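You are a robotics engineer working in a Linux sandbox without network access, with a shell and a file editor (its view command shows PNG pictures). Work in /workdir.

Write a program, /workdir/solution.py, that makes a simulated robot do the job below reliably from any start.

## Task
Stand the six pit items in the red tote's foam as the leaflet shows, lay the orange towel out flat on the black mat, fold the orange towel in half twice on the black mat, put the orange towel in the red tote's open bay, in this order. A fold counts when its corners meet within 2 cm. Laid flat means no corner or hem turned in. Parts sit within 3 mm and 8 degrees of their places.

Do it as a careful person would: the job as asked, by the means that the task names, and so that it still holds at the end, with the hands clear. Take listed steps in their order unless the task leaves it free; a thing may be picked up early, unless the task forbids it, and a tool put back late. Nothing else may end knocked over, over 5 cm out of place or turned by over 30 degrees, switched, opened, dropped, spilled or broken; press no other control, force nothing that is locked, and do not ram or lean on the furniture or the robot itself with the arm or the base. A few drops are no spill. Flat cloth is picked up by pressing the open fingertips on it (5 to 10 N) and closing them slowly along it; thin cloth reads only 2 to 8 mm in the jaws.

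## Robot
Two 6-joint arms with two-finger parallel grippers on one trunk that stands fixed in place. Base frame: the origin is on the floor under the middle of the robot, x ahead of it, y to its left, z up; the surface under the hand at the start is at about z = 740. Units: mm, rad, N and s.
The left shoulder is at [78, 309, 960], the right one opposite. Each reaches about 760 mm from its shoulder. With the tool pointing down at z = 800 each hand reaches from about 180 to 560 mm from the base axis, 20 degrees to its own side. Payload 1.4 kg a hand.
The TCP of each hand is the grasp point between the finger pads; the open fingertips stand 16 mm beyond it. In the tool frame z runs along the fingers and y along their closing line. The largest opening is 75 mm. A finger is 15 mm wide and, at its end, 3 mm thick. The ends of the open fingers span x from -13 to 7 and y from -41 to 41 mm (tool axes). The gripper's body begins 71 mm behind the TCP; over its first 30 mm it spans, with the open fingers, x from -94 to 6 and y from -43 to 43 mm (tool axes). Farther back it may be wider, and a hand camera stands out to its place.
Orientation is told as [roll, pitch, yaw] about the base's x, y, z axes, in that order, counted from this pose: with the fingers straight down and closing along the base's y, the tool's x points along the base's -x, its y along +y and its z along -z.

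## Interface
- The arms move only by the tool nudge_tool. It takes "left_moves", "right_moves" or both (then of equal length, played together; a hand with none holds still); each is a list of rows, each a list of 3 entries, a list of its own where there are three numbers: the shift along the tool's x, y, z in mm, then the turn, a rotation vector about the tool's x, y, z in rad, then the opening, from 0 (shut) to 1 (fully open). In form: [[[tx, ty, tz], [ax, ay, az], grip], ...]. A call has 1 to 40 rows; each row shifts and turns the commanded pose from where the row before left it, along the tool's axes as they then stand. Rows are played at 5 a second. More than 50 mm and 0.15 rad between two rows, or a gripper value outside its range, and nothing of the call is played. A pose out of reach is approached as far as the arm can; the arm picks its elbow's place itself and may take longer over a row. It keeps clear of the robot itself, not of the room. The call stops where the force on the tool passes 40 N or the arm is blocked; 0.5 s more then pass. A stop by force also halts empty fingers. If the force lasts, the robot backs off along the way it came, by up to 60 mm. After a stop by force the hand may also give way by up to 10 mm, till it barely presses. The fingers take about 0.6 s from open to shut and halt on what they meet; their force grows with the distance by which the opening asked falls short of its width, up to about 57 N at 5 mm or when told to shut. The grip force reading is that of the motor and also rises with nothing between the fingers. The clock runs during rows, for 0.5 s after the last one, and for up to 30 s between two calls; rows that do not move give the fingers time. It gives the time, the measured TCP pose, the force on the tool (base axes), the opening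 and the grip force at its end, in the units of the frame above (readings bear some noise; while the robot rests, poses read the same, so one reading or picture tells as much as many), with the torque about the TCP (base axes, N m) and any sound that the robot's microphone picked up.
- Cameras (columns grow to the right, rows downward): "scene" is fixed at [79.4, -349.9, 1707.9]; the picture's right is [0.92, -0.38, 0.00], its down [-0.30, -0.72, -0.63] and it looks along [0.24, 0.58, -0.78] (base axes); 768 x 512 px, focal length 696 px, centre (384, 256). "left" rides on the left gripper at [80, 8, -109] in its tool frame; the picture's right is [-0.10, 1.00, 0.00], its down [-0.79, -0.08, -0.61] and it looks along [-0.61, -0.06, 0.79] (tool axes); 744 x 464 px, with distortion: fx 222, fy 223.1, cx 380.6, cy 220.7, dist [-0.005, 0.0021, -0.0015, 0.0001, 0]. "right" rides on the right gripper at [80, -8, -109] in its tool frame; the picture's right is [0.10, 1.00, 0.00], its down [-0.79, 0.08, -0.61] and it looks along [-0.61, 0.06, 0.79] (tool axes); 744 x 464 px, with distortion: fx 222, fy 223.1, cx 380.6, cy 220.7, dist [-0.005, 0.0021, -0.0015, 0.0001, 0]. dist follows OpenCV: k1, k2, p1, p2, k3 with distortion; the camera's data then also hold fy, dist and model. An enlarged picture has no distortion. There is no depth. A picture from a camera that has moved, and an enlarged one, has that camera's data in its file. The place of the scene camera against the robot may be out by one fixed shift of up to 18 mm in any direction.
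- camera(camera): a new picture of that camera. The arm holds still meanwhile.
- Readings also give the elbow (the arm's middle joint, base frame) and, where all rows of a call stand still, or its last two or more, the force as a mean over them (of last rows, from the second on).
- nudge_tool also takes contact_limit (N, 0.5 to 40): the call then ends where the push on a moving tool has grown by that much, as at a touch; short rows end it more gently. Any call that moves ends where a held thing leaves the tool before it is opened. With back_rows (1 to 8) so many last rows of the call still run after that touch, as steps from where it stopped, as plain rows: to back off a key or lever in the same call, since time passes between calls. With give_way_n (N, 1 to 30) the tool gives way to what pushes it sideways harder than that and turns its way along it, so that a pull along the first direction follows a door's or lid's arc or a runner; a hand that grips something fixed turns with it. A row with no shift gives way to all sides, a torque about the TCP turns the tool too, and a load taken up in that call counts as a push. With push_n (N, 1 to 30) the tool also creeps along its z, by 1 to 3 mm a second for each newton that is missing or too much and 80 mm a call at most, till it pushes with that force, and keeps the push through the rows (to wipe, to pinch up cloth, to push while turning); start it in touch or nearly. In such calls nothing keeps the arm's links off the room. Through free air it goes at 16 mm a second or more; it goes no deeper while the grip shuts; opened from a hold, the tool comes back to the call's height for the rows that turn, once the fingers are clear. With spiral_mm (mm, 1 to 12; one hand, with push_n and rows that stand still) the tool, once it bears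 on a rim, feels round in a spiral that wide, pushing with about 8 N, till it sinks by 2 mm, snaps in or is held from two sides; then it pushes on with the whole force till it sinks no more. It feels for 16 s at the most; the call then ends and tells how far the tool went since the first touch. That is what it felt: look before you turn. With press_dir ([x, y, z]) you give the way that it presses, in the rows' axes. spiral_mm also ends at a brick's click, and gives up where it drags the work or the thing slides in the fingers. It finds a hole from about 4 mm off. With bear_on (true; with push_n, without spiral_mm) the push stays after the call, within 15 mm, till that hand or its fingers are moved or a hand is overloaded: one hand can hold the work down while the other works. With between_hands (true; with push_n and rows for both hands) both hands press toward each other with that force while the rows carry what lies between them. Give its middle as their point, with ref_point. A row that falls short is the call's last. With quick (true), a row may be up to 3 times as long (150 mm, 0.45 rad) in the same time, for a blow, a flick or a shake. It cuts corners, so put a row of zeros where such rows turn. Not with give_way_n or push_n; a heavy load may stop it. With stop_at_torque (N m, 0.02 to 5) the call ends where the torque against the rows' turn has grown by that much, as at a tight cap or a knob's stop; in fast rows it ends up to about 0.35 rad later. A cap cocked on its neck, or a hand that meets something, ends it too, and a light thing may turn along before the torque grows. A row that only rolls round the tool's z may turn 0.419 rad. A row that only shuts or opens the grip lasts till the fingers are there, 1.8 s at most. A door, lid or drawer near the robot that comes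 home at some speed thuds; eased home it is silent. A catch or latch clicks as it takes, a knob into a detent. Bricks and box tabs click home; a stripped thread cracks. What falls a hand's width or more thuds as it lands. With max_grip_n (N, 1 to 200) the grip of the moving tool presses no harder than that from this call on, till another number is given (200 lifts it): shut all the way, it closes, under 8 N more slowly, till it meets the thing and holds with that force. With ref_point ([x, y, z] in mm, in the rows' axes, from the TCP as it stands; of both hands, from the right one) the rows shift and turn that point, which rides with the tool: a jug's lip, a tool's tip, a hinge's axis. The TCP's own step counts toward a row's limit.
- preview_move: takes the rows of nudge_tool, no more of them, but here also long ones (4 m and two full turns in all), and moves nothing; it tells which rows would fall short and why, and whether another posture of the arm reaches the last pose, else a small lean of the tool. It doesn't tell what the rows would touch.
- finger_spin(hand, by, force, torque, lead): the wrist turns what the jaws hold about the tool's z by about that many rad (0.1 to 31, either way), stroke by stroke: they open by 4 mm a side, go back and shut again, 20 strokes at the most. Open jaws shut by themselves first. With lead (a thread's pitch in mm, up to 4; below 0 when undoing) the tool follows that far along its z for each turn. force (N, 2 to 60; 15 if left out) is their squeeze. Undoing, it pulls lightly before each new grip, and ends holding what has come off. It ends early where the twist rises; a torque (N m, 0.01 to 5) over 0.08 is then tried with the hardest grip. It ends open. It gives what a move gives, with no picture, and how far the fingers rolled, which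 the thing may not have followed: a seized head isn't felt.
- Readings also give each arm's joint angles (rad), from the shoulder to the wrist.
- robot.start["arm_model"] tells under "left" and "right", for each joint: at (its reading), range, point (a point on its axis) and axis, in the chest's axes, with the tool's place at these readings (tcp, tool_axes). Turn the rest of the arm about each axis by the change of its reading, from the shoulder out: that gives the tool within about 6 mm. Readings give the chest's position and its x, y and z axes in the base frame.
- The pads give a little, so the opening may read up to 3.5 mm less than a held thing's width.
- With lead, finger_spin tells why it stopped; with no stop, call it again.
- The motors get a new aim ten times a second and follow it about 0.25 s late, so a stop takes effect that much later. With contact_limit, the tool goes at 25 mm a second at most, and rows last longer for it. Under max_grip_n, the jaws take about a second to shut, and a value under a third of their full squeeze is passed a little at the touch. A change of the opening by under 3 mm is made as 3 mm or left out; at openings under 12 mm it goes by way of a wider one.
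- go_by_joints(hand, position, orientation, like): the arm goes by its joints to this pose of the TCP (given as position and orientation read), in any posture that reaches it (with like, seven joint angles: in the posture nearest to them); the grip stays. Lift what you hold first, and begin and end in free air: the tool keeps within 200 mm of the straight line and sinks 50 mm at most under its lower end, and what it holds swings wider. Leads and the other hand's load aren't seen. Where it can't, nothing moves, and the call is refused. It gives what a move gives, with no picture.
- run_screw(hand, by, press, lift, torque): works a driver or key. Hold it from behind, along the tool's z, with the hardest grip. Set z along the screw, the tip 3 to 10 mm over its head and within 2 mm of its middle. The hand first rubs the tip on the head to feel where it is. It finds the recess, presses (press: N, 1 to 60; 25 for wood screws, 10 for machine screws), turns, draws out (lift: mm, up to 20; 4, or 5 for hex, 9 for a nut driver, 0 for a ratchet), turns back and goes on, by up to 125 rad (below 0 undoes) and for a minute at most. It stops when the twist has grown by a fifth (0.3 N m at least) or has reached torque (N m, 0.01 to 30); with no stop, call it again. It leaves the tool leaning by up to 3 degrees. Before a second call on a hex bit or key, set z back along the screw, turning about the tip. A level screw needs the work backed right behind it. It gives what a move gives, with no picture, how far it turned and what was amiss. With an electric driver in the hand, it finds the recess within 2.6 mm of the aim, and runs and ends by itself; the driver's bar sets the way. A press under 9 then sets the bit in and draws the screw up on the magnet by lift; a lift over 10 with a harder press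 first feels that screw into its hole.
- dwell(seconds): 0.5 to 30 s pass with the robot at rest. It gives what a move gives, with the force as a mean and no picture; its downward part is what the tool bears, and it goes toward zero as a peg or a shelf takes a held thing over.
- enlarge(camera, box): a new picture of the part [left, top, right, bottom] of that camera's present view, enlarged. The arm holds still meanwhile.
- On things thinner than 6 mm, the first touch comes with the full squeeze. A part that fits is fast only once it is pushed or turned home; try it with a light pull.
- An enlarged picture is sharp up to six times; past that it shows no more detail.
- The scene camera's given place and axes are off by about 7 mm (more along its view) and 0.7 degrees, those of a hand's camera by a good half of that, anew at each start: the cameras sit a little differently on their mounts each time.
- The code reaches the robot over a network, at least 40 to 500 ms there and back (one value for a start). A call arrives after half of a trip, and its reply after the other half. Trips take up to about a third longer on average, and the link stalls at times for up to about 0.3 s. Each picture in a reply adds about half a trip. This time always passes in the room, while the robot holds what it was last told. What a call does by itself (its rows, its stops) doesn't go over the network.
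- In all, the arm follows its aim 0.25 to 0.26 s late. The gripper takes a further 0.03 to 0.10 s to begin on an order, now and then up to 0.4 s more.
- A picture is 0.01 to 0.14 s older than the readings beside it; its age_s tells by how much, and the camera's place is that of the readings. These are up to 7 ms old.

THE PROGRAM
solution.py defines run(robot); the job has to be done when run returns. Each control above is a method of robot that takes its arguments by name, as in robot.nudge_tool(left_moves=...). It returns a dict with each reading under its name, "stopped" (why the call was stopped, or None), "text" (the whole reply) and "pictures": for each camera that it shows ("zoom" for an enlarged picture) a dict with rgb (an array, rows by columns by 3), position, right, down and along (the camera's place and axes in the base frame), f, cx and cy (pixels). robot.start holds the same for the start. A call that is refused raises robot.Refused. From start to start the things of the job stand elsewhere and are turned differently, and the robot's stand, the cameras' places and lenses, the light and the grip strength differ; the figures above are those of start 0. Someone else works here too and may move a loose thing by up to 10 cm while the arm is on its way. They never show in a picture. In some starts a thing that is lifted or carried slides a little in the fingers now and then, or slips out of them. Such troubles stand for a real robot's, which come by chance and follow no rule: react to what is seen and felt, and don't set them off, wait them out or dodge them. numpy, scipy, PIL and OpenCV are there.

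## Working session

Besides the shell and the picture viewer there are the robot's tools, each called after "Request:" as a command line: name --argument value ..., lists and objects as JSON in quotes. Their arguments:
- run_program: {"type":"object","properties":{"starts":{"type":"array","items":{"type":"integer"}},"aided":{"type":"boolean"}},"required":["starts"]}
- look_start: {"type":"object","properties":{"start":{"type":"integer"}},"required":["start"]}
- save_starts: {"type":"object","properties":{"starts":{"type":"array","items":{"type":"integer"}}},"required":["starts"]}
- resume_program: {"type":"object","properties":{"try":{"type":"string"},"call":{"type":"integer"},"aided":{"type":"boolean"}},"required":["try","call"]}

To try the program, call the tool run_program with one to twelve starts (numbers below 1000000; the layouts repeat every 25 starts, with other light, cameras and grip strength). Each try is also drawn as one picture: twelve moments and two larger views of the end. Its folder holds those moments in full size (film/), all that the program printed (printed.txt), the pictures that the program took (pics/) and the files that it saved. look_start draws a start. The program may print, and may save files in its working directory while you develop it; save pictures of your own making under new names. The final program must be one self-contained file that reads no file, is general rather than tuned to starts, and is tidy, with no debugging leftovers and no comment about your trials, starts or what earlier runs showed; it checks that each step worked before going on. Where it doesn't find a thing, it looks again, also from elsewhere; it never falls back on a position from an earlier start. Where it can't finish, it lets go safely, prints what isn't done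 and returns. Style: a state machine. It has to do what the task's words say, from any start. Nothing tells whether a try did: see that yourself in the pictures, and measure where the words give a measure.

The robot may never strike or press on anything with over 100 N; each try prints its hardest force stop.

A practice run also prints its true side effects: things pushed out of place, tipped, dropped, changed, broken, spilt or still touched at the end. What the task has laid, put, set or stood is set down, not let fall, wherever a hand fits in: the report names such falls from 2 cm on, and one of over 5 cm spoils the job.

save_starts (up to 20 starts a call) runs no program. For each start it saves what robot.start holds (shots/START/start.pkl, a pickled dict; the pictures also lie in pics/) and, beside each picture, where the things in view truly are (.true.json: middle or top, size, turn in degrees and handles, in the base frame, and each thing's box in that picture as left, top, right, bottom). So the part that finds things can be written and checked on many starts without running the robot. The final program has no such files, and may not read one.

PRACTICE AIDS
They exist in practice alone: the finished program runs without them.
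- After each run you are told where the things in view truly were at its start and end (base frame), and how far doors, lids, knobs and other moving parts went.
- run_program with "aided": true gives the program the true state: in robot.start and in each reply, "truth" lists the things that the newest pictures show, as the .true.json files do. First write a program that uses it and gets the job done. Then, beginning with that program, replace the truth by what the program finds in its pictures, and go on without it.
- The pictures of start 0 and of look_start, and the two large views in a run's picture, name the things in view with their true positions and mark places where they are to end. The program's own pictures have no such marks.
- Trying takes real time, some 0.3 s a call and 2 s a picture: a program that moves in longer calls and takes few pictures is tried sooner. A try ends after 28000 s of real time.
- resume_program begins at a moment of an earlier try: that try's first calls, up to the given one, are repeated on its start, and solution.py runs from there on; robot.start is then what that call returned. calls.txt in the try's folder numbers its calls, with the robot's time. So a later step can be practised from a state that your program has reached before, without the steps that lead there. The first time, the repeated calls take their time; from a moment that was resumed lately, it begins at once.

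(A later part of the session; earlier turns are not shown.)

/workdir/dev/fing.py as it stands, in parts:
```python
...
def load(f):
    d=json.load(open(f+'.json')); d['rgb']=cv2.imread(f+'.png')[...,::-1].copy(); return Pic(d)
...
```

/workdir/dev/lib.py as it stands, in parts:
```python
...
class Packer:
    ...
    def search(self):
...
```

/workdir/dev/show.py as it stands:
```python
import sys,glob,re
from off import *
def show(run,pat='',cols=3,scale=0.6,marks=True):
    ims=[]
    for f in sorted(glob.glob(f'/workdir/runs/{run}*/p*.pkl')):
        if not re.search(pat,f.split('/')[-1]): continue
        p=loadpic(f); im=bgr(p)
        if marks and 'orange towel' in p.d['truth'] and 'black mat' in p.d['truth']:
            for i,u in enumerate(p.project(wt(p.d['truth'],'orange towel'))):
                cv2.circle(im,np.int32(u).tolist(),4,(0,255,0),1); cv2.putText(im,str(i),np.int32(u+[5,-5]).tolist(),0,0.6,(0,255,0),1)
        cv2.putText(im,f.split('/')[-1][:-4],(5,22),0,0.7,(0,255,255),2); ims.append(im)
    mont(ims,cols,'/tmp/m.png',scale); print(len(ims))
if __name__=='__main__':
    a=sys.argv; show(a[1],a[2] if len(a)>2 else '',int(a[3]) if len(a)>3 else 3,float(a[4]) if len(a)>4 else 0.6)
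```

```bash
cd /workdir; cat src/00_head.py src/30_rig.py
```

```text
"""Packs the pit kit: six items into the tote's foam, then the towel, flattened and folded twice.

Lengths are in mm, angles in rad. The world frame lies on the middle of the mat's top: x across the
mat toward the leaflet, y along it away from the tote, z up. The readings of the arms are off by
degrees, so every picture is matched against the mat's red line, the tote and the fingers, and a
Kalman filter learns from this where the hands and cameras truly are.
"""
import itertools
from collections import Counter
from dataclasses import dataclass, replace

import cv2
import numpy as np
from scipy.ndimage import gaussian_filter1d, maximum_filter1d
from scipy.spatial.transform import Rotation


class StepFailed(Exception):
    """A step did not work; the state machine decides whether to try it again."""
# ---------------------------------------------------------------- moving and looking

NEVER = 1e3
NO_LAYER = 0.8


@dataclass
class Block:
    """An upright obstacle: the pose of its foot, its radius or half sides, and its height."""
    frame: np.ndarray
    half: tuple
    height: float
    hollow: bool = False

    @property
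    def top(self):
        return self.frame[2, 3] + self.height

    def across(self, points):
        """Level distance from the obstacle's side."""
        local = (points - self.frame[:3, 3]) @ self.frame[:3, :2]
        if len(self.half) == 1:
            return length(local) - self.half[0]
        across = corner_distance(abs(local[..., 0]) - self.half[0], abs(local[..., 1]) - self.half[1])
        return abs(across + 1.5) - 1.5 if self.hollow else across

    def corners(self):
        foot = outline(self.half, sum(self.half) / 2)[0]
        return carry(self.frame, np.vstack([at_height(foot, 0.0), at_height(foot, self.height)]))


@dataclass
class Heap:
    """An upright obstacle over a convex outline that runs anticlockwise."""
    foot: np.ndarray
    top: float

    def across(self, points):
        outward = unit(np.roll(self.foot, -1, 0) - self.foot)[:, ::-1] * [1, -1]
        return (points[..., :2] @ outward.T - np.sum(self.foot * outward, 1)).max(-1)

    def corners(self):
        return np.vstack([at_height(self.foot, 0.0), at_height(self.foot, self.top / 2)])


def corner_distance(a, b):
    """Signed distance from a right-angled corner, given those from its two sides."""
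    return np.hypot(np.maximum(a, 0), np.maximum(b, 0)) + np.minimum(np.maximum(a, b), 0)


def room_distance(points):
    """Distance to what stands round the mat: sill, window, leaflet, and the next table's things."""
    x, y, z = np.moveaxis(points, -1, 0)
    sill = np.maximum(320 - y, z - 140)
    window = 385 - y
    leaflet = np.maximum(np.maximum(0.9 * (172 + 0.45 * z - x), y - 40), z - 270)
    next_table = np.maximum(y + 565, z - 80)
    return np.minimum(np.minimum(sill, window), np.minimum(leaflet, next_table))


def between(a, b, speed, turn_speed=0.12):
    """Poses on the straight way from a to b, one for each row."""
    twist = twist_between(a, b)
    count = int(np.ceil(max(length(twist[3:]) / speed, length(twist[:3]) / turn_speed, 1)))
    return [twisted(a, twist * (i + 1) / count) for i in range(count)]


class Rig:
    """The robot, moved and read in the world frame."""

    def __init__(self, robot):
        self.robot = robot
        self.readings = dict(robot.start)
        self.aim = {hand: self.read(hand) for hand in HANDS}
        self.opening = {hand: min(self.width(hand), FULL_OPENING) for hand in HANDS}
        self.calibration = None
        self.blocks = {}
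        self.filled = set()
        self.load = dict.fromkeys(HANDS)
        self.pressed = set()
        self.lenses = {}

    def call(self, control, **arguments):
        try:
            reply = getattr(self.robot, control)(**arguments)
        except self.robot.Refused as refusal:
            raise StepFailed(f"{control} was refused: {refusal}") from refusal
        self.readings.update(reply)
        return reply

    def read(self, hand):
        turn = Rotation.from_euler("xyz", self.readings[hand + "_orientation"]).as_matrix()
        return pose(self.readings[hand + "_position"], turn @ TOOL_DOWN)

    def joints(self, hand):
        return np.delete(self.readings[hand + "_joint angles"], 2)

    def width(self, hand):
        return self.readings[hand + "_gripper_width"]

    def tool(self, hand):
        return self.calibration.true_pose(hand, self.read(hand), self.joints(hand))

    def root(self, hand):
        return carry(self.calibration.base, arm_root(hand)[None])[0]

    def solve(self, hand, tools):
        return solve_joints(hand, inverse(self.calibration.base) @ tools)

    def hand_points(self, hand, opening=None):
        """Tool-frame points and radii of the hand as it is, with its load, or of the bare hand at an opening."""
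        points, radii = hand_balls(self.width(hand) if opening is None else opening)
        if self.load[hand] is None or opening is not None:
            return points, radii
        return np.vstack([points, self.load[hand]]), np.r_[radii, np.zeros(len(self.load[hand]))]

    def body(self, hand, q, opening=None):
        """World points and radii of the whole arm and of what it holds."""
        arm, arm_radii = arm_balls(hand, q)
        points, radii = self.hand_points(hand, opening)
        points = np.concatenate([carry(link_frames(hand, q)[6], points), arm], -2)
        return carry(self.calibration.base, points), np.r_[radii, arm_radii]

    def bulk(self, hand, q):
        """A few large balls round the arm, for keeping the two arms apart."""
        arm, radii = arm_balls(hand, q)
        balls = np.vstack([HAND_BALLS, [(-5, 0, -5, 25), (-25, 35, -55, 40), (-25, -35, -55, 40), (-60, 0, -85, 55)]])
        points = np.concatenate([carry(link_frames(hand, q)[6], balls[:, :3]), arm], -2)
        return carry(self.calibration.base, points), np.r_[balls[:, 3], radii]

    def arms_apart(self, hand, q, other_q):
        (a, a_radii), (b, b_radii) = self.bulk(hand, q), self.bulk(OTHER[hand], other_q)
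        return (length(a[..., :, None, :] - b[..., None, :, :]) - a_radii[:, None] - b_radii).min((-1, -2))

    def obstacles(self):
        base, tote = self.calibration.base, self.calibration.tote
        return {"trunk": Block(base @ pose([45, 0, 790]), (132, 442), 67),
                "mast": Block(base @ pose([-30, 0, 850]), (60,), 1000),
                "rim": Block(tote, tuple(TOTE_HALF), RIM_TOP, hollow=True),
                "foam": Block(tote @ flat_pose(*FOAM_MIDDLE, 0), tuple(FOAM_HALF), FOAM_TOP), **self.blocks}

    def distance(self, points, spare=()):
        """Distance from points to the nearest obstacle that is not spared."""
        nearest = room_distance(points)
        if "table" not in spare:
            nearest = np.minimum(nearest, points[..., 2])
        for name, block in self.obstacles().items():
            if name not in spare:
                nearest = np.minimum(nearest, corner_distance(block.across(points), points[..., 2] - block.top))
        return nearest

    def pose_costs(self, hand, tools, opening, spare=()):
        """How awkward each tool pose is for working on the table; NEVER or more where it cannot be taken."""
        costs = np.full(tools.shape[:-2], NEVER)
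        lean = np.arccos(np.clip(-tools[..., 2, 2], -1, 1))
        index = np.nonzero(lean < 1.0)
        q, margin = self.solve(hand, tools[index])
        margin = np.minimum(margin, self.solve(hand, shifted(tools[index], 50 * UP))[1] + 0.1)
        index, q, margin = tuple(axis[margin > 0.05] for axis in index), q[margin > 0.05], margin[margin > 0.05]
        points, radii = self.body(hand, q, opening)
        floor = (self.distance(points, (*spare, *self.blocks)) - radii).min(-1)
        room = (self.distance(points, (*spare, "table", "foam", "rim", "towel")) - radii).min(-1)
        costs[index] = (lean[index] ** 2 + 6 * np.maximum(0.25 - margin, 0) + 0.1 * abs(q[:, 5])
                        + 0.02 * np.maximum(7 - room, 0) ** 2 + NEVER * ((floor < 0) | (room < -5)))
        if "towel" in self.blocks and "towel" not in spare:
            costs[index] += 0.03 * np.maximum(-(self.distance(points, spare) - radii).min(-1), 0)
        return costs

    def clearance(self, hand, q, spare=(), opening=None):
        points, radii = self.body(hand, q, opening)
        return (self.distance(points, spare) - radii).min(-1)

    def play(self, aims, openings=None, **options):
        """Plays base-frame aims row by row; tells why the robot stopped, or None."""
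        count = max(len(way) for way in aims.values())
        for first in range(0, count, 40):
            moves, reached = {}, dict(self.aim)
            for hand, way in aims.items():
                rows = moves[hand + "_moves"] = []
                widths = np.broadcast_to((openings or {}).get(hand, self.opening[hand]), count)
                for i in range(first, min(first + 40, count)):
                    goal = way[min(i, len(way) - 1)]
                    step = inverse(reached[hand]) @ goal
                    reached[hand], self.opening[hand] = goal, float(np.clip(widths[i], 0, FULL_OPENING))
                    rows.append([step[:3, 3].tolist(), to_rotvec(step[:3, :3]).tolist(),
                                 self.opening[hand] / FULL_OPENING])
            stopped = self.call("nudge_tool", **moves, **options)["stopped"]
            for hand in aims:
                behind = twist_between(reached[hand], self.read(hand))
                strayed = length(behind[3:]) > 25 or length(behind[:3]) > 0.1
                self.aim[hand] = reached[hand]
                if stopped or strayed or "push_n" in options:
                    self.aim[hand] = self.read(hand)
                    self.pressed.add(hand)
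            if stopped:
                return stopped
        return None

    def hang_free(self, hand):
        """Once a hand that pressed on something is in free air again, its aim is where it is."""
        if hand in self.pressed:
            self.aim[hand] = self.read(hand)
            self.pressed.remove(hand)

    def move(self, hand, goal, speed=30, opening=None, **options):
        """Takes one hand straight to a world pose, at so many mm a row."""
        way = between(self.aim[hand], self.calibration.reading_for(hand, goal), speed)
        return self.play({hand: way}, None if opening is None else {hand: opening}, **options)

    def shift(self, hand, by, speed=20, **options):
        """Shifts the hand's aim by a world vector."""
        goal = shifted(self.aim[hand], np.asarray(by) @ self.calibration.base[:3, :3])
        return self.play({hand: between(self.aim[hand], goal, speed)}, **options)

    def lower(self, hand, goal, limit=12):
        """Takes a hand down to a world pose, keeping its present lag; tells whether it met something."""
        miss = twist_between(self.read(hand), self.calibration.reading_for(hand, goal))
        return self.play({hand: between(self.aim[hand], twisted(self.aim[hand], miss), 5)}, contact_limit=limit)

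    def settle(self, hand, goal, within=0.6, tries=5):
        """Works the soft, sticky joints up to a nearby pose."""
        for _ in range(tries):
            miss = twist_between(self.read(hand), self.calibration.reading_for(hand, goal))
            if length(miss[3:] * [1, 1, 0.6]) < within and length(miss[:3]) < 0.02:
                return
            aim = twisted(self.aim[hand], miss * np.repeat([0.5, 0.9], 3))
            self.play({hand: between(self.aim[hand], aim, 10) + [aim]})

    def grip(self, hand, opening, rows=1, **options):
        widths = np.linspace(min(self.width(hand), FULL_OPENING), opening, rows + 1)[1:]
        return self.play({hand: [self.aim[hand]] * rows}, {hand: widths}, **options)

    def holds(self, hand):
        return self.load[hand] is not None and self.width(hand) > NO_LAYER

    def let_go(self, hand):
        """Sets down what the hand holds, opens the fingers a little and, if the hand is low, raises it."""
        if self.holds(hand):
            self.shift(hand, -self.tool(hand)[2, 3] * UP, speed=5, contact_limit=7)
        self.load[hand] = None
        if self.opening[hand] < 1:
            self.grip(hand, self.width(hand) + 16, rows=2)
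        height = self.tool(hand)[2, 3]
        if height < 95:
            self.shift(hand, (115 - height) * UP)

    def route(self, hand, goal_q, spare=()):
        """Postures on a clear way through the joints' space."""
        start, other_q = self.joints(hand), self.joints(OTHER[hand])
        share = np.linspace(0, 1, 25)[:, None]
        straight = start + share * (goal_q - start)
        rng = np.random.default_rng(0)

        def room(q):
            return np.min([self.clearance(hand, q, spare), self.arms_apart(hand, q, other_q),
                           shoulder_gap(hand, link_frames(hand, q)[6])], 0)

        ends = room(np.array([start, goal_q]))
        need = np.minimum(25, np.minimum(ends[0] - 1 + 120 * share[:, 0], ends[1] - 1 + 120 * share[::-1, 0]))
        bow, shape = np.zeros((2, 6)), np.sin(np.pi * share * [1, 2])
        for size, count in ((0, 1), (0.2, 60), (0.3, 80), (0.3, 80), (0.2, 80)):
            bows = bow + size * rng.normal(size=(count, 2, 6)) * [[1], [0.4]] * [0.5, 1, 1, 1, 0.5, 0.3]
            bows[0] = bow
            ways = np.clip(straight + shape @ bows, np.minimum(JOINT_LOW + 0.02, straight),
                           np.maximum(JOINT_HIGH - 0.02, straight))
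            lack = np.maximum(need - room(ways), 0)
            best = np.argmin(lack.sum(1) + 3 * length(bows.reshape(count, -1)))
            bow = bows[best]
            if lack[best].max() < 1:
                return ways[best]
        if (room(ways[best]) < np.minimum(need, 8)).any():
            raise StepFailed(f"the {hand} arm has no clear way")
        return ways[best]

    def travel(self, hand, goal, opening=None, spare=(), speed=45):
        """Takes one hand through free air to a world pose."""
        self.hang_free(hand)
        goal_q, margin = solve_joints(hand, self.calibration.reading_for(hand, goal))
        if margin < -0.25:
            raise StepFailed(f"the {hand} arm does not reach")
        way = self.route(hand, np.clip(goal_q, JOINT_LOW + 0.01, JOINT_HIGH - 0.01), spare)
        self.pass_through({hand: link_frames(hand, way[1:])[6]}, speed, opening)

    def glide(self, hand, goal, gap=15, speed=15):
        """Carries a load level and low, round or over what is in the way, so that it cannot fall far."""
        self.hang_free(hand)
        start, share = self.tool(hand), np.linspace(0, 1, 40)[:, None]
        turn = goal[:3, :3] @ start[:3, :3].T
        yaw = np.arctan2(turn[1, 0] - turn[0, 1], turn[0, 0] + turn[1, 1])
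        tilts = from_rotvec(share * to_rotvec(turn_about(2, -yaw) @ turn)) @ start[:3, :3]
        turns = turn_about(2, share.T * [[yaw], [yaw - np.copysign(2 * np.pi, yaw)]]) @ tilts
        bows = np.random.default_rng(0).normal(size=(60, 2, 2)) * np.linspace(0, 90, 60)[:, None, None] * [[1], [0.5]]
        places = start[:3, 3] + share * (goal - start)[:3, 3] + at_height(np.sin(np.pi * share * [1, 2]) @ bows, 0.0)
        tools = pose(places[:, None], turns).reshape(-1, len(share), 4, 4)
        points, radii = self.hand_points(hand)
        points = carry(tools, points)
        ground = np.zeros(points.shape[:-1])
        for block in self.obstacles().values():
            ground = np.maximum(ground, block.top * (block.across(points) < radii + 10))
        lift = maximum_filter1d(np.maximum(ground + radii + gap - points[..., 2], 0).max(-1), 3)
        tools[..., 2, 3] += lift
        q, margin = self.solve(hand, tools)
        room = np.minimum((room_distance(points + lift[..., None, None] * UP) - radii).min(-1),
                          self.arms_apart(hand, q, self.joints(OTHER[hand])))
        bad = (margin < 0.02) | (room < min(gap, room[:, [0, -1]].min() - 1))
        cost = np.sum(length(np.diff(tools[..., :3, 3], axis=1)) * (20 + lift[:, 1:]), 1) + 1e7 * bad.any(1)
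        if cost.min() >= 1e7:
            return self.travel(hand, shifted(goal, 25 * UP), speed=speed)
        self.pass_through({hand: [self.calibration.reading_for(hand, tool) for tool in tools[cost.argmin()]]}, speed)

    def pass_through(self, marks, speed, opening=None):
        """Plays equally long chains of base-frame aims, one for each hand, at an even pace."""
        marks = {hand: [self.aim[hand], *way] for hand, way in marks.items()}
        steps = {hand: np.array([twist_between(a, b) for a, b in zip(way, way[1:])]) for hand, way in marks.items()}
        pace = np.max([np.maximum(length(way[:, 3:]) / speed, length(way[:, :3]) / 0.135) for way in steps.values()], 0)
        time = np.r_[0, np.cumsum(pace + 1e-6)]
        rows = np.interp(np.linspace(0, time[-1], int(np.ceil(time[-1])) + 1)[1:-1], time, np.arange(len(time)))
        aims = {hand: [twisted(way[int(row)], steps[hand][int(row)] * (row % 1)) for row in rows] + way[-1:] * 2
                for hand, way in marks.items()}
        stopped = self.play(aims, None if opening is None else dict.fromkeys(marks, opening))
        for hand, way in marks.items():
            if stopped or length(self.read(hand)[:3, 3] - way[-1][:3, 3]) > 35:
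                raise StepFailed(f"the {hand} arm fell short ({stopped})")

    def rest_pose(self, hand):
        """A raised pose near the arm's own shoulder that is clear of the room and of the work."""
        swings = np.radians(np.arange(-50, 80, 10))
        q = np.tile([0, -0.55, 2.15, 1.2, np.pi / 2, 0], (len(swings), 1))
        q[:, 0] = -swings
        merit = np.minimum(self.clearance(hand, q), 50) - 10 * abs(swings - 0.45)
        return self.calibration.base @ link_frames(hand, q[merit.argmax()])[6]

    def rest(self, hand):
        goal = self.rest_pose(hand)
        if length(goal[:3, 3] - self.tool(hand)[:3, 3]) > 60:
            self.travel(hand, goal)

    def calibrate(self, pictures):
        """Starts the calibration from pictures of the present moment; tells whether they show the station."""
        mat = find_mat(pictures)
        if mat is None:
            return False

        def agreement(order):
            self.calibration = Calibration(mat, pictures[0].stated[:3, 2])
            for picture in order:
                if picture.camera != "scene":
                    self.calibration.see_fingers(picture, self.width(picture.camera))
                self.register(picture)
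            return sum(picture.merit for picture in order)

        merit = agreement(max((pictures[i:] + pictures[:i] for i in range(len(pictures))), key=agreement))
        self.calibration.settled = True
        return merit > 60

    def register(self, picture):
        """Finds the picture's true pose, with the robot's own parts masked out."""
        hand = picture.camera
        picture.hidden[:] = 0
        arm = () if hand == "scene" else (self.read(hand), self.joints(hand))
        picture.frame, _ = self.calibration.camera_frame(picture, *(arm or (None, None)))
        for other in HANDS:
            tool = self.tool(other)
            parts = [finger_points(self.width(other), side) for side in (1, -1)] + [BODY_CORNERS]
            if other == hand:
                parts = [piece for finger in parts[:2] for piece in (finger[:24], finger[18:])] + parts[2:]
                parts.append(np.array(list(itertools.product((-14, -44), (-32, 32), (-100, -175))), float))
            else:
                picture.hide_balls(*self.body(other, self.joints(other)))
            for points in parts:
                if other == hand or picture.depth(carry(tool, points)).min() > 30:
                    picture.hide_hull(carry(tool, points), 1.0 if other == hand else 6)
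        by_robot = picture.hidden.copy()
        loads = [carry(self.tool(other), load) for other, load in self.load.items() if load is not None]
        for points in loads + [block.corners() for name, block in self.blocks.items() if name != "towel"]:
            if len(points) and picture.depth(points).min() > 20:
                picture.hide_hull(points, 2)
        picture.covered = cv2.dilate(picture.hidden, np.ones((9, 9)))
        picture.orange = towel_pixels(picture)
        picture.hidden[cv2.dilate(cv2.erode(picture.orange, np.ones((5, 5))), np.ones((9, 9))) > 0.5] = 255
        self.calibration.see_station(picture, *arm, filled=self.filled)
        picture.hidden = by_robot
        return picture

    def snapshot(self, camera):
        self.lenses[camera] = self.call("camera", camera=camera)["pictures"][camera]
        return Picture(self.lenses[camera], camera)

    def look(self, camera, around=None, margin=15):
        """A registered picture; enlarged round the given world points, if any."""
        if around is None or camera == "scene":
            lens = self.register(self.snapshot(camera))
            if around is None:
                return lens
        else:
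            lens = Picture(self.lenses[camera], camera)
            lens.frame, _ = self.calibration.camera_frame(lens, self.read(camera), self.joints(camera))
        pixels = np.clip(lens.project(around), 0, lens.size)
        low, high = pixels.min(0) - margin, pixels.max(0) + margin
        size = lens.size * np.clip(((high - low) / lens.size).max(), 1 / 5.5, 0.97)
        corner = np.clip((low + high - size) / 2, 0, lens.size - size)
        reply = self.call("enlarge", camera=camera, box=np.r_[corner, corner + size].astype(int).tolist())
        return self.register(Picture(reply["pictures"]["zoom"], camera))

    def viewpoint(self, hand, target, distance, steep=1.0):
        """A clear tool pose whose camera sees the target, ahead of the fingertips, from high above."""
        azimuth, lean, roll, far, ahead = (grid.ravel() for grid in np.meshgrid(
            heading(target - self.root(hand)) + np.radians([-30, -15, 0, 15, 30]), np.radians(np.arange(-18, 80, 8)),
            [0.0], distance * np.array([0.85, 1, 1.2, 1.5]), np.radians([12, 18, 24, 30])))
        turn = tool_turn(azimuth, lean, roll)
        sight = np.column_stack([-np.sin(ahead), 0 * ahead, np.cos(ahead)]) * far[:, None]
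        tools = pose(target - np.einsum("nij,nj->ni", turn, sight + camera_mount(hand)[:3, 3]), turn)
        q, margin = self.solve(hand, tools)
        cost = (steep * abs(lean + ahead) + abs(np.log(far / distance)) + 1.5 * abs(ahead - 0.3)
                + 0.2 * abs(q[:, 5]) + 20 * np.maximum(0.1 - margin, 0)
                + 0.1 * np.maximum(35 - self.clearance(hand, q), 0))
        return tools[cost.argmin()]

    def nearest_hand(self, place):
        return min(HANDS, key=lambda hand: length(self.root(hand) - place))

    def lookouts(self):
        """Hands and the places that they look at in a search, nearest to where a hand is first."""
        targets = at_height(np.array([(0, -110), (-10, -390), (0, 130), (-130, -230), (130, -230)]), 0.0)
        pairs = [(hand, target) for hand in HANDS for target in targets if length(self.root(hand) - target) < 800]
        return sorted(pairs, key=lambda pair: length(self.tool(pair[0])[:3, 3] - pair[1]))

    def make_way(self, hand, goal):
        """Rests the other arm if it is free and near this hand's way to the goal."""
        way = np.linspace(self.joints(hand), self.solve(hand, goal)[0], 8)
        if not self.holds(OTHER[hand]) and self.arms_apart(hand, way, self.joints(OTHER[hand])).min() < 70:
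            self.rest(OTHER[hand])

    def go(self, hand, goal, **options):
        self.make_way(hand, goal)
        self.travel(hand, goal, **options)
```

```bash
cd /workdir; python3 - <<'E'
import json,glob
for s in range(32):
    for f in sorted(glob.glob(f'shots/{s}/pics/*scene*.true.json'))[:1]:
        d=json.load(open(f))
        th=d if isinstance(d,list) else d.get('things',d)
        for t in (th if isinstance(th,list) else th.values()):
            if 'towel' in json.dumps(t)[:80]:
                print(s,json.dumps(t)[:420])
E
cat dev/ttrace.py dev/tw.py dev/e9.py; cat dev/T
```

```text
0 {"name": "orange towel", "centre": [374.0, 512.0, 767.0], "corners": [[463.0, 537.0, 772.0], [453.0, 615.0, 759.0], [291.0, 561.0, 753.0], [368.0, 393.0, 763.0]], "top_z": 826.0, "own_corners": [[292.0, 547.0, 745.0], [391.0, 441.0, 745.0], [310.0, 493.0, 765.0], [466.0, 610.0, 750.0]], "lies_open": 0.22, "box": [309, 148, 400, 242]}
1 {"name": "orange towel", "centre": [433.0, 266.0, 767.0], "corners": [[523.0, 288.0, 775.0], [516.0, 368.0, 758.0], [351.0, 321.0, 753.0], [425.0, 148.0, 763.0]], "top_z": 825.0, "own_corners": [[349.0, 308.0, 745.0], [451.0, 195.0, 745.0], [368.0, 248.0, 761.0], [529.0, 362.0, 749.0]], "lies_open": 0.22, "box": [197, 188, 299, 260]}
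2 {"name": "orange towel", "centre": [460.0, 268.0, 768.0], "corners": [[551.0, 293.0, 770.0], [539.0, 373.0, 754.0], [375.0, 321.0, 757.0], [452.0, 150.0, 764.0]], "top_z": 826.0, "own_corners": [[373.0, 310.0, 745.0], [477.0, 198.0, 745.0], [396.0, 250.0, 769.0], [551.0, 367.0, 746.0]], "lies_open": 0.22, "box": [235, 110, 328, 207]}
3 {"name": "orange towel", "centre": [467.0, 226.0, 769.0], "corners": [[564.0, 247.0, 763.0], [554.0, 322.0, 754.0], [388.0, 283.0, 755.0], [456.0, 128.0, 760.0]], "top_z": 846.0, "own_corners": [[385.0, 270.0, 745.0], [477.0, 152.0, 745.0], [413.0, 222.0, 804.0], [565.0, 315.0, 745.0]], "lies_open": 0.21, "box": [306, 244, 389, 300]}
4 {"name": "orange towel", "centre": [374.0, 511.0, 767.0], "corners": [[464.0, 537.0, 772.0], [454.0, 615.0, 759.0], [291.0, 561.0, 753.0], [368.0, 393.0, 763.0]], "top_z": 826.0, "own_corners": [[292.0, 547.0, 745.0], [392.0, 441.0, 745.0], [311.0, 493.0, 765.0], [467.0, 610.0, 750.0]], "lies_open": 0.22, "box": [234, 147, 307, 202]}
5 {"name": "orange towel", "centre": [397.0, 260.0, 768.0], "corners": [[488.0, 281.0, 770.0], [493.0, 356.0, 753.0], [315.0, 314.0, 753.0], [386.0, 142.0, 764.0]], "top_z": 826.0, "own_corners": [[314.0, 300.0, 745.0], [415.0, 189.0, 746.0], [336.0, 245.0, 766.0], [493.0, 356.0, 753.0]], "lies_open": 0.22, "box": [193, 290, 275, 410]}
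6 {"name": "orange towel", "centre": [626.0, 98.0, 767.0], "corners": [[708.0, 52.0, 772.0], [755.0, 114.0, 759.0], [603.0, 191.0, 753.0], [538.0, 18.0, 763.0]], "top_z": 826.0, "own_corners": [[593.0, 181.0, 745.0], [589.0, 35.0, 745.0], [568.0, 129.0, 765.0], [761.0, 102.0, 750.0]], "lies_open": 0.22, "box": [202, 300, 315, 406]}
7 {"name": "orange towel", "centre": [433.0, 267.0, 768.0], "corners": [[526.0, 285.0, 770.0], [518.0, 367.0, 758.0], [350.0, 325.0, 751.0], [420.0, 150.0, 765.0]], "top_z": 826.0, "own_corners": [[349.0, 310.0, 745.0], [449.0, 196.0, 746.0], [369.0, 251.0, 767.0], [530.0, 360.0, 749.0]], "lies_open": 0.22, "box": [199, 193, 302, 267]}
8 {"name": "orange towel", "centre": [443.0, 260.0, 768.0], "corners": [[535.0, 274.0, 771.0], [536.0, 354.0, 757.0], [367.0, 321.0, 754.0], [426.0, 143.0, 765.0]], "top_z": 827.0, "own_corners": [[365.0, 308.0, 745.0], [454.0, 188.0, 745.0], [376.0, 246.0, 767.0], [547.0, 346.0, 749.0]], "lies_open": 0.22, "box": [254, 132, 348, 226]}
9 {"name": "orange towel", "centre": [626.0, 98.0, 767.0], "corners": [[708.0, 52.0, 772.0], [755.0, 114.0, 759.0], [603.0, 191.0, 753.0], [538.0, 18.0, 763.0]], "top_z": 826.0, "own_corners": [[593.0, 181.0, 745.0], [589.0, 35.0, 745.0], [568.0, 129.0, 765.0], [761.0, 102.0, 750.0]], "lies_open": 0.22, "box": [221, 290, 334, 399]}
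10 {"name": "orange towel", "centre": [374.0, 511.0, 767.0], "corners": [[464.0, 537.0, 772.0], [454.0, 615.0, 759.0], [291.0, 561.0, 753.0], [368.0, 393.0, 763.0]], "top_z": 826.0, "own_corners": [[292.0, 547.0, 745.0], [392.0, 441.0, 745.0], [311.0, 493.0, 765.0], [467.0, 610.0, 750.0]], "lies_open": 0.22, "box": [233, 181, 368, 295]}
11 {"name": "orange towel", "centre": [374.0, 512.0, 767.0], "corners": [[463.0, 537.0, 772.0], [453.0, 615.0, 759.0], [291.0, 561.0, 753.0], [368.0, 393.0, 763.0]], "top_z": 826.0, "own_corners": [[292.0, 547.0, 745.0], [391.0, 441.0, 745.0], [310.0, 493.0, 765.0], [466.0, 610.0, 750.0]], "lies_open": 0.22, "box": [250, 142, 329, 250]}
12 {"name": "orange towel", "centre": [544.0, 270.0, 767.0], "corners": [[636.0, 291.0, 770.0], [639.0, 365.0, 753.0], [462.0, 325.0, 754.0], [534.0, 152.0, 764.0]], "top_z": 826.0, "own_corners": [[461.0, 312.0, 745.0], [560.0, 198.0, 745.0], [480.0, 254.0, 768.0], [639.0, 365.0, 753.0]], "lies_open": 0.22, "box": [235, 194, 312, 277]}
13 {"name": "orange towel", "centre": [626.0, -44.0, 767.0], "corners": [[708.0, -89.0, 772.0], [755.0, -27.0, 759.0], [603.0, 50.0, 753.0], [538.0, -124.0, 763.0]], "top_z": 826.0, "own_corners": [[593.0, 39.0, 745.0], [589.0, -106.0, 745.0], [568.0, -13.0, 765.0], [761.0, -40.0, 750.0]], "lies_open": 0.22, "box": [235, 240, 323, 306]}
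14 {"name": "orange towel", "centre": [488.0, 307.0, 767.0], "corners": [[577.0, 336.0, 773.0], [562.0, 416.0, 758.0], [401.0, 356.0, 754.0], [492.0, 188.0, 765.0]], "top_z": 826.0, "own_corners": [[401.0, 343.0, 745.0], [510.0, 238.0, 745.0], [424.0, 279.0, 765.0], [575.0, 411.0, 750.0]], "lies_open": 0.22, "box": [288, 187, 364, 266]}
15 {"name": "orange towel", "centre": [351.0, 302.0, 768.0], "corners": [[442.0, 326.0, 771.0], [433.0, 403.0, 754.0], [267.0, 354.0, 755.0], [345.0, 184.0, 765.0]], "top_z": 827.0, "own_corners": [[266.0, 341.0, 745.0], [369.0, 232.0, 745.0], [288.0, 283.0, 767.0], [444.0, 395.0, 745.0]], "lies_open": 0.22, "box": [200, 144, 311, 258]}
16 {"name": "orange towel", "centre": [495.0, 248.0, 767.0], "corners": [[585.0, 274.0, 772.0], [573.0, 352.0, 760.0], [408.0, 299.0, 753.0], [493.0, 129.0, 764.0]], "top_z": 827.0, "own_corners": [[408.0, 285.0, 745.0], [515.0, 178.0, 745.0], [431.0, 226.0, 767.0], [586.0, 346.0, 753.0]], "lies_open": 0.22, "box": [334, 141, 412, 217]}
17 {"name": "orange towel", "centre": [425.0, 252.0, 767.0], "corners": [[516.0, 276.0, 771.0], [507.0, 354.0, 758.0], [342.0, 306.0, 753.0], [414.0, 138.0, 764.0]], "top_z": 827.0, "own_corners": [[341.0, 292.0, 745.0], [444.0, 181.0, 745.0], [363.0, 239.0, 765.0], [520.0, 349.0, 749.0]], "lies_open": 0.21, "box": [164, 196, 278, 286]}
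18 {"name": "orange towel", "centre": [472.0, 264.0, 767.0], "corners": [[564.0, 282.0, 770.0], [559.0, 362.0, 758.0], [392.0, 321.0, 753.0], [459.0, 146.0, 765.0]], "top_z": 827.0, "own_corners": [[390.0, 308.0, 745.0], [486.0, 192.0, 745.0], [407.0, 249.0, 768.0], [571.0, 355.0, 749.0]], "lies_open": 0.22, "box": [276, 153, 348, 228]}
19 {"name": "orange towel", "centre": [374.0, 512.0, 767.0], "corners": [[463.0, 537.0, 772.0], [453.0, 615.0, 759.0], [291.0, 561.0, 753.0], [368.0, 393.0, 763.0]], "top_z": 826.0, "own_corners": [[292.0, 547.0, 745.0], [391.0, 441.0, 745.0], [310.0, 493.0, 765.0], [466.0, 610.0, 750.0]], "lies_open": 0.22, "box": [299, 243, 364, 290]}
20 {"name": "orange towel", "centre": [524.0, -179.0, 767.0], "corners": [[609.0, -220.0, 771.0], [659.0, -166.0, 754.0], [492.0, -84.0, 752.0], [444.0, -267.0, 763.0]], "top_z": 827.0, "own_corners": [[483.0, -95.0, 745.0], [493.0, -245.0, 745.0], [463.0, -153.0, 766.0], [659.0, -166.0, 754.0]], "lies_open": 0.22, "box": [261, 226, 373, 310]}
21 {"name": "orange towel", "centre": [445.0, 317.0, 768.0], "corners": [[534.0, 417.0, 745.0], [476.0, 433.0, 750.0], [358.0, 355.0, 745.0], [438.0, 205.0, 752.0]], "top_z": 831.0, "own_corners": [[358.0, 355.0, 745.0], [462.0, 247.0, 745.0], [380.0, 257.0, 818.0], [534.0, 417.0, 745.0]], "lies_open": 0.22, "box": [296, 172, 374, 248]}
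22 {"name": "orange towel", "centre": [484.0, 262.0, 767.0], "corners": [[575.0, 284.0, 772.0], [567.0, 364.0, 758.0], [402.0, 316.0, 753.0], [477.0, 143.0, 764.0]], "top_z": 826.0, "own_corners": [[401.0, 302.0, 745.0], [501.0, 190.0, 745.0], [419.0, 240.0, 765.0], [580.0, 358.0, 750.0]], "lies_open": 0.22, "box": [170, 294, 289, 358]}
23 {"name": "orange towel", "centre": [472.0, 263.0, 767.0], "corners": [[565.0, 285.0, 770.0], [554.0, 364.0, 761.0], [390.0, 319.0, 753.0], [463.0, 144.0, 764.0]], "top_z": 826.0, "own_corners": [[389.0, 305.0, 745.0], [488.0, 191.0, 745.0], [408.0, 246.0, 769.0], [567.0, 358.0, 753.0]], "lies_open": 0.22, "box": [303, 173, 380, 252]}
24 {"name": "orange towel", "centre": [429.0, 272.0, 767.0], "corners": [[519.0, 297.0, 771.0], [508.0, 377.0, 755.0], [344.0, 326.0, 754.0], [423.0, 154.0, 764.0]], "top_z": 825.0, "own_corners": [[343.0, 313.0, 745.0], [447.0, 202.0, 745.0], [365.0, 252.0, 766.0], [520.0, 371.0, 747.0]], "lies_open": 0.22, "box": [282, 249, 357, 303]}
25 {"name": "orange towel", "centre": [374.0, 511.0, 767.0], "corners": [[464.0, 537.0, 772.0], [454.0, 615.0, 759.0], [291.0, 561.0, 753.0], [368.0, 393.0, 763.0]], "top_z": 826.0, "own_corners": [[292.0, 547.0, 745.0], [392.0, 441.0, 745.0], [311.0, 493.0, 765.0], [467.0, 610.0, 750.0]], "lies_open": 0.22, "box": [255, 119, 331, 225]}
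26 {"name": "orange towel", "centre": [433.0, 266.0, 767.0], "corners": [[523.0, 288.0, 775.0], [516.0, 368.0, 758.0], [351.0, 321.0, 753.0], [425.0, 148.0, 763.0]], "top_z": 825.0, "own_corners": [[349.0, 308.0, 745.0], [451.0, 195.0, 745.0], [368.0, 248.0, 761.0], [529.0, 362.0, 749.0]], "lies_open": 0.22, "box": [246, 302, 328, 382]}
27 {"name": "orange towel", "centre": [460.0, 268.0, 768.0], "corners": [[551.0, 293.0, 770.0], [539.0, 373.0, 754.0], [375.0, 321.0, 757.0], [452.0, 150.0, 764.0]], "top_z": 826.0, "own_corners": [[373.0, 310.0, 745.0], [477.0, 198.0, 745.0], [396.0, 250.0, 769.0], [551.0, 367.0, 746.0]], "lies_open": 0.22, "box": [327, 167, 378, 249]}
28 {"name": "orange towel", "centre": [467.0, 226.0, 769.0], "corners": [[564.0, 247.0, 763.0], [554.0, 322.0, 754.0], [388.0, 283.0, 755.0], [456.0, 128.0, 760.0]], "top_z": 846.0, "own_corners": [[385.0, 270.0, 745.0], [477.0, 152.0, 745.0], [413.0, 222.0, 804.0], [565.0, 315.0, 745.0]], "lies_open": 0.21, "box": [293, 173, 391, 247]}
29 {"name": "orange towel", "centre": [374.0, 512.0, 767.0], "corners": [[463.0, 537.0, 772.0], [453.0, 615.0, 759.0], [291.0, 561.0, 753.0], [368.0, 393.0, 763.0]], "top_z": 826.0, "own_corners": [[292.0, 547.0, 745.0], [391.0, 441.0, 745.0], [310.0, 493.0, 765.0], [466.0, 610.0, 750.0]], "lies_open": 0.22, "box": [292, 145, 392, 236]}
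30 {"name": "orange towel", "centre": [397.0, 260.0, 768.0], "corners": [[488.0, 281.0, 770.0], [493.0, 356.0, 753.0], [315.0, 314.0, 753.0], [386.0, 142.0, 764.0]], "top_z": 826.0, "own_corners": [[314.0, 300.0, 745.0], [415.0, 189.0, 746.0], [336.0, 245.0, 766.0], [493.0, 356.0, 753.0]], "lies_open": 0.22, "box": [186, 176, 290, 257]}
31 {"name": "orange towel", "centre": [626.0, 98.0, 767.0], "corners": [[708.0, 52.0, 772.0], [755.0, 114.0, 759.0], [603.0, 191.0, 753.0], [538.0, 18.0, 763.0]], "top_z": 826.0, "own_corners": [[593.0, 181.0, 745.0], [589.0, 35.0, 745.0], [568.0, 129.0, 765.0], [761.0, 102.0, 750.0]], "lies_open": 0.22, "box": [209, 305, 326, 416]}
LIMIT=700
def tw(tag=''):
    r=wtruth('orange towel')
    if r is None: return
    c,o=r; dbg('TOWEL',tag,c.astype(int).tolist(),o); return c
def film(rig,tag='',cam='scene'):
    if 'orange towel' not in SPY.truth: return
    p=rig.look(cam); return tw(tag)
def _wrapc(cls,n,after=None,before=None):
    f=getattr(cls,n)
    def g(self,*a,**k):
        if before: before(self,*a,**k)
        r=f(self,*a,**k)
        if after: after(self,r,*a,**k)
        return r
    setattr(cls,n,g)
def _cs(c): return f'({c.place[0]:.0f},{c.place[1]:.0f} a{np.degrees(c.angle):.0f} b{c.blunt:.0f})'
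_wrapc(Spread,'__init__',lambda s,r,*a,**k:(dbg('  SPREAD area %.2f open %d'%(s.area/112000,s.open_ended.sum()),*map(_cs,s.corners)),tw()))
_wrapc(ClothHands,'pinch_at',lambda s,r,h,T,*a,**k:dbg('  PINCH',h,(T@inverse(FROM_TIPS))[:2,3].round(),'closing',np.degrees(heading(T[:3,1])).round(),'lean',np.degrees(np.arcsin(-T[2,0])).round(),'width',s.rig.width(h),'tips',s.tips(h).round()))
_wrapc(ClothHands,'stretch',lambda s,r,*a,**k:(dbg('  SPAN',r),film(s.rig,'stretched')))
_wrapc(ClothHands,'sweep',lambda s,r,ways,*a,**k:dbg('  swept',*[f'{h[0]} {np.round(ways[h][-1])} {s.tips(h).round()} lean {np.degrees(np.arccos(-s.rig.tool(h)[2,2])):.0f} w{s.rig.width(h)}' for h in ways]))
_wrapc(ClothHands,'release',before=lambda s,*a:film(s.rig,'before release'))
def _rs(machine,patience):
    state=machine.begin
    while state is not None and patience>0 and time.time()-SPY.t0<LIMIT:
        it=getattr(machine,'item',None)
        dbg('STATE',state.__name__,it.name if it else '',wtruth(it.name) if it else '','call',SPY.n,'real %.0f'%(time.time()-SPY.t0))
        try: state=state()
        except StepFailed as failure:
            print(f"Setback: {failure}."); state,patience=machine.recover,patience-1
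run_states=_rs
_wrapc(ClothHands,'catch',lambda s,r,h,*a:(dbg('  CATCH',s.rig.width(h),s.rig.readings[h+'_grip_force']),film(s.rig,'caught',h)))
_wrapc(ClothHands,'lowest_point',lambda s,r,*a:(dbg('  LOWEST',r),tw()))
def prep(robot):
    rig=Rig(robot); rig.filled=set(ITEMS)
    run_states(Settler(rig),2)
    P=Packer(rig)
    for it in ITEMS.values(): P.note(it,P.pocket(it))
    for h in HANDS: rig.look(h)
    for it in ITEMS.values(): P.note(it,P.pocket(it))
    return rig
@harness
def run(robot):
    rig=prep(robot); S=Spreader(rig); run_states(S,2); film(rig,'end')
#!/bin/bash
for f in /workdir/runs/$1*/log.txt; do echo "== $f"; grep -v "^ *\[\|fix \|^ *[~^]*$" $f | sed 's/, /,/g;s/\.\([] ]\)/\1/g;s/  */ /g' | awk '$0!=p{print} {p=$0}' | cut -c1-${2:-170}; done
```

```bash
cd /workdir; grep -h "TOWEL" runs/01[5-9]*/log.txt runs/02*/log.txt | python3 -c "
import sys,re,json,numpy as np
seen=set()
for l in sys.stdin:
    m=re.search(r'(\[\[.*\]\]) ([\d.]+)',l)
    if not m: continue
    c=np.array(json.loads(m.group(1))); o=float(m.group(2))
    k=(tuple((c//8).ravel()))
    if k in seen: continue
    seen.add(k)
    d=lambda i,j: int(np.linalg.norm(c[i]-c[j]))
    if o>0.4 or max(d(0,2),d(1,3))>350: print(o,'01',d(0,1),'12',d(1,2),'23',d(2,3),'30',d(3,0),'| 02',d(0,2),'13',d(1,3))
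"; ls runs/027_start2/ runs/027_start2/film | head -60
```

```text
0.23 01 350 12 263 23 208 30 245 | 02 372 13 368
0.24 01 367 12 262 23 242 30 248 | 02 387 13 396
0.17 01 362 12 267 23 276 30 247 | 02 406 13 407
0.15 01 362 12 268 23 285 30 246 | 02 413 13 409
0.16 01 358 12 269 23 278 30 257 | 02 410 13 410
0.16 01 363 12 268 23 278 30 252 | 02 410 13 411
0.75 01 397 12 203 23 283 30 182 | 02 377 13 395
0.89 01 398 12 269 23 283 30 276 | 02 391 13 469
0.85 01 391 12 240 23 313 30 278 | 02 418 13 448
0.86 01 388 12 231 23 318 30 278 | 02 424 13 441
0.87 01 388 12 257 23 300 30 278 | 02 425 13 441
0.82 01 359 12 258 23 296 30 277 | 02 410 13 433
0.47 01 282 12 259 23 244 30 24 | 02 248 13 263
0.42 01 206 12 233 23 119 30 148 | 02 37 13 352
0.13 01 195 12 140 23 231 30 204 | 02 126 13 361
0.13 01 189 12 141 23 235 30 200 | 02 128 13 360
0.12 01 183 12 141 23 232 30 200 | 02 116 13 358
0.14 01 120 12 183 23 237 30 263 | 02 94 13 383
0.14 01 122 12 192 23 239 30 260 | 02 100 13 382
0.13 01 127 12 199 23 239 30 260 | 02 99 13 385
0.45 01 279 12 270 23 244 30 193 | 02 53 13 336
0.53 01 280 12 270 23 311 30 258 | 02 53 13 407
runs/027_start2/:
calls.txt
film
film.png
log.txt
p003_left.pkl
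p003_right.pkl
p003_scene.pkl
p004_left.pkl
p005_right.pkl
p006_left.pkl
p007_right.pkl
p010_left.pkl
p012_left.pkl
p022_right.pkl
p025_right.pkl
p027_right.pkl
p032_right.pkl
p036_scene.pkl
p040_scene.pkl
p044_left.pkl
p046_left.pkl
p047_scene.pkl
pics
printed.txt
solution.py

runs/027_start2/film:
00_446s.png
01_448s.png
02_448s.png
03_472s.png
04_499s.png
05_526s.png
06_526s.png
07_528s.png
08_541s.png
09_564s.png
10_564s.png
11_564s.png
```

```bash
cd /workdir/dev; python3 show.py 027_start2 'p0(22|25|27|46|47)' 3 1.0; ls ../runs/027_start2/pics
```

```text
5
275_zoom.json
275_zoom.png
276_scene.json
276_scene.png
277_left.json
277_left.png
278_right.json
278_right.png
279_zoom.json
279_zoom.png
280_zoom.json
280_zoom.png
281_left.json
281_left.png
282_right.json
282_right.png
285_left.json
285_left.png
287_left.json
287_left.png
298_right.json
298_right.png
302_right.json
302_right.png
304_right.json
304_right.png
309_right.json
309_right.png
314_scene.json
314_scene.png
318_scene.json
318_scene.png
322_left.json
322_left.png
324_left.json
324_left.png
325_scene.json
325_scene.png
```

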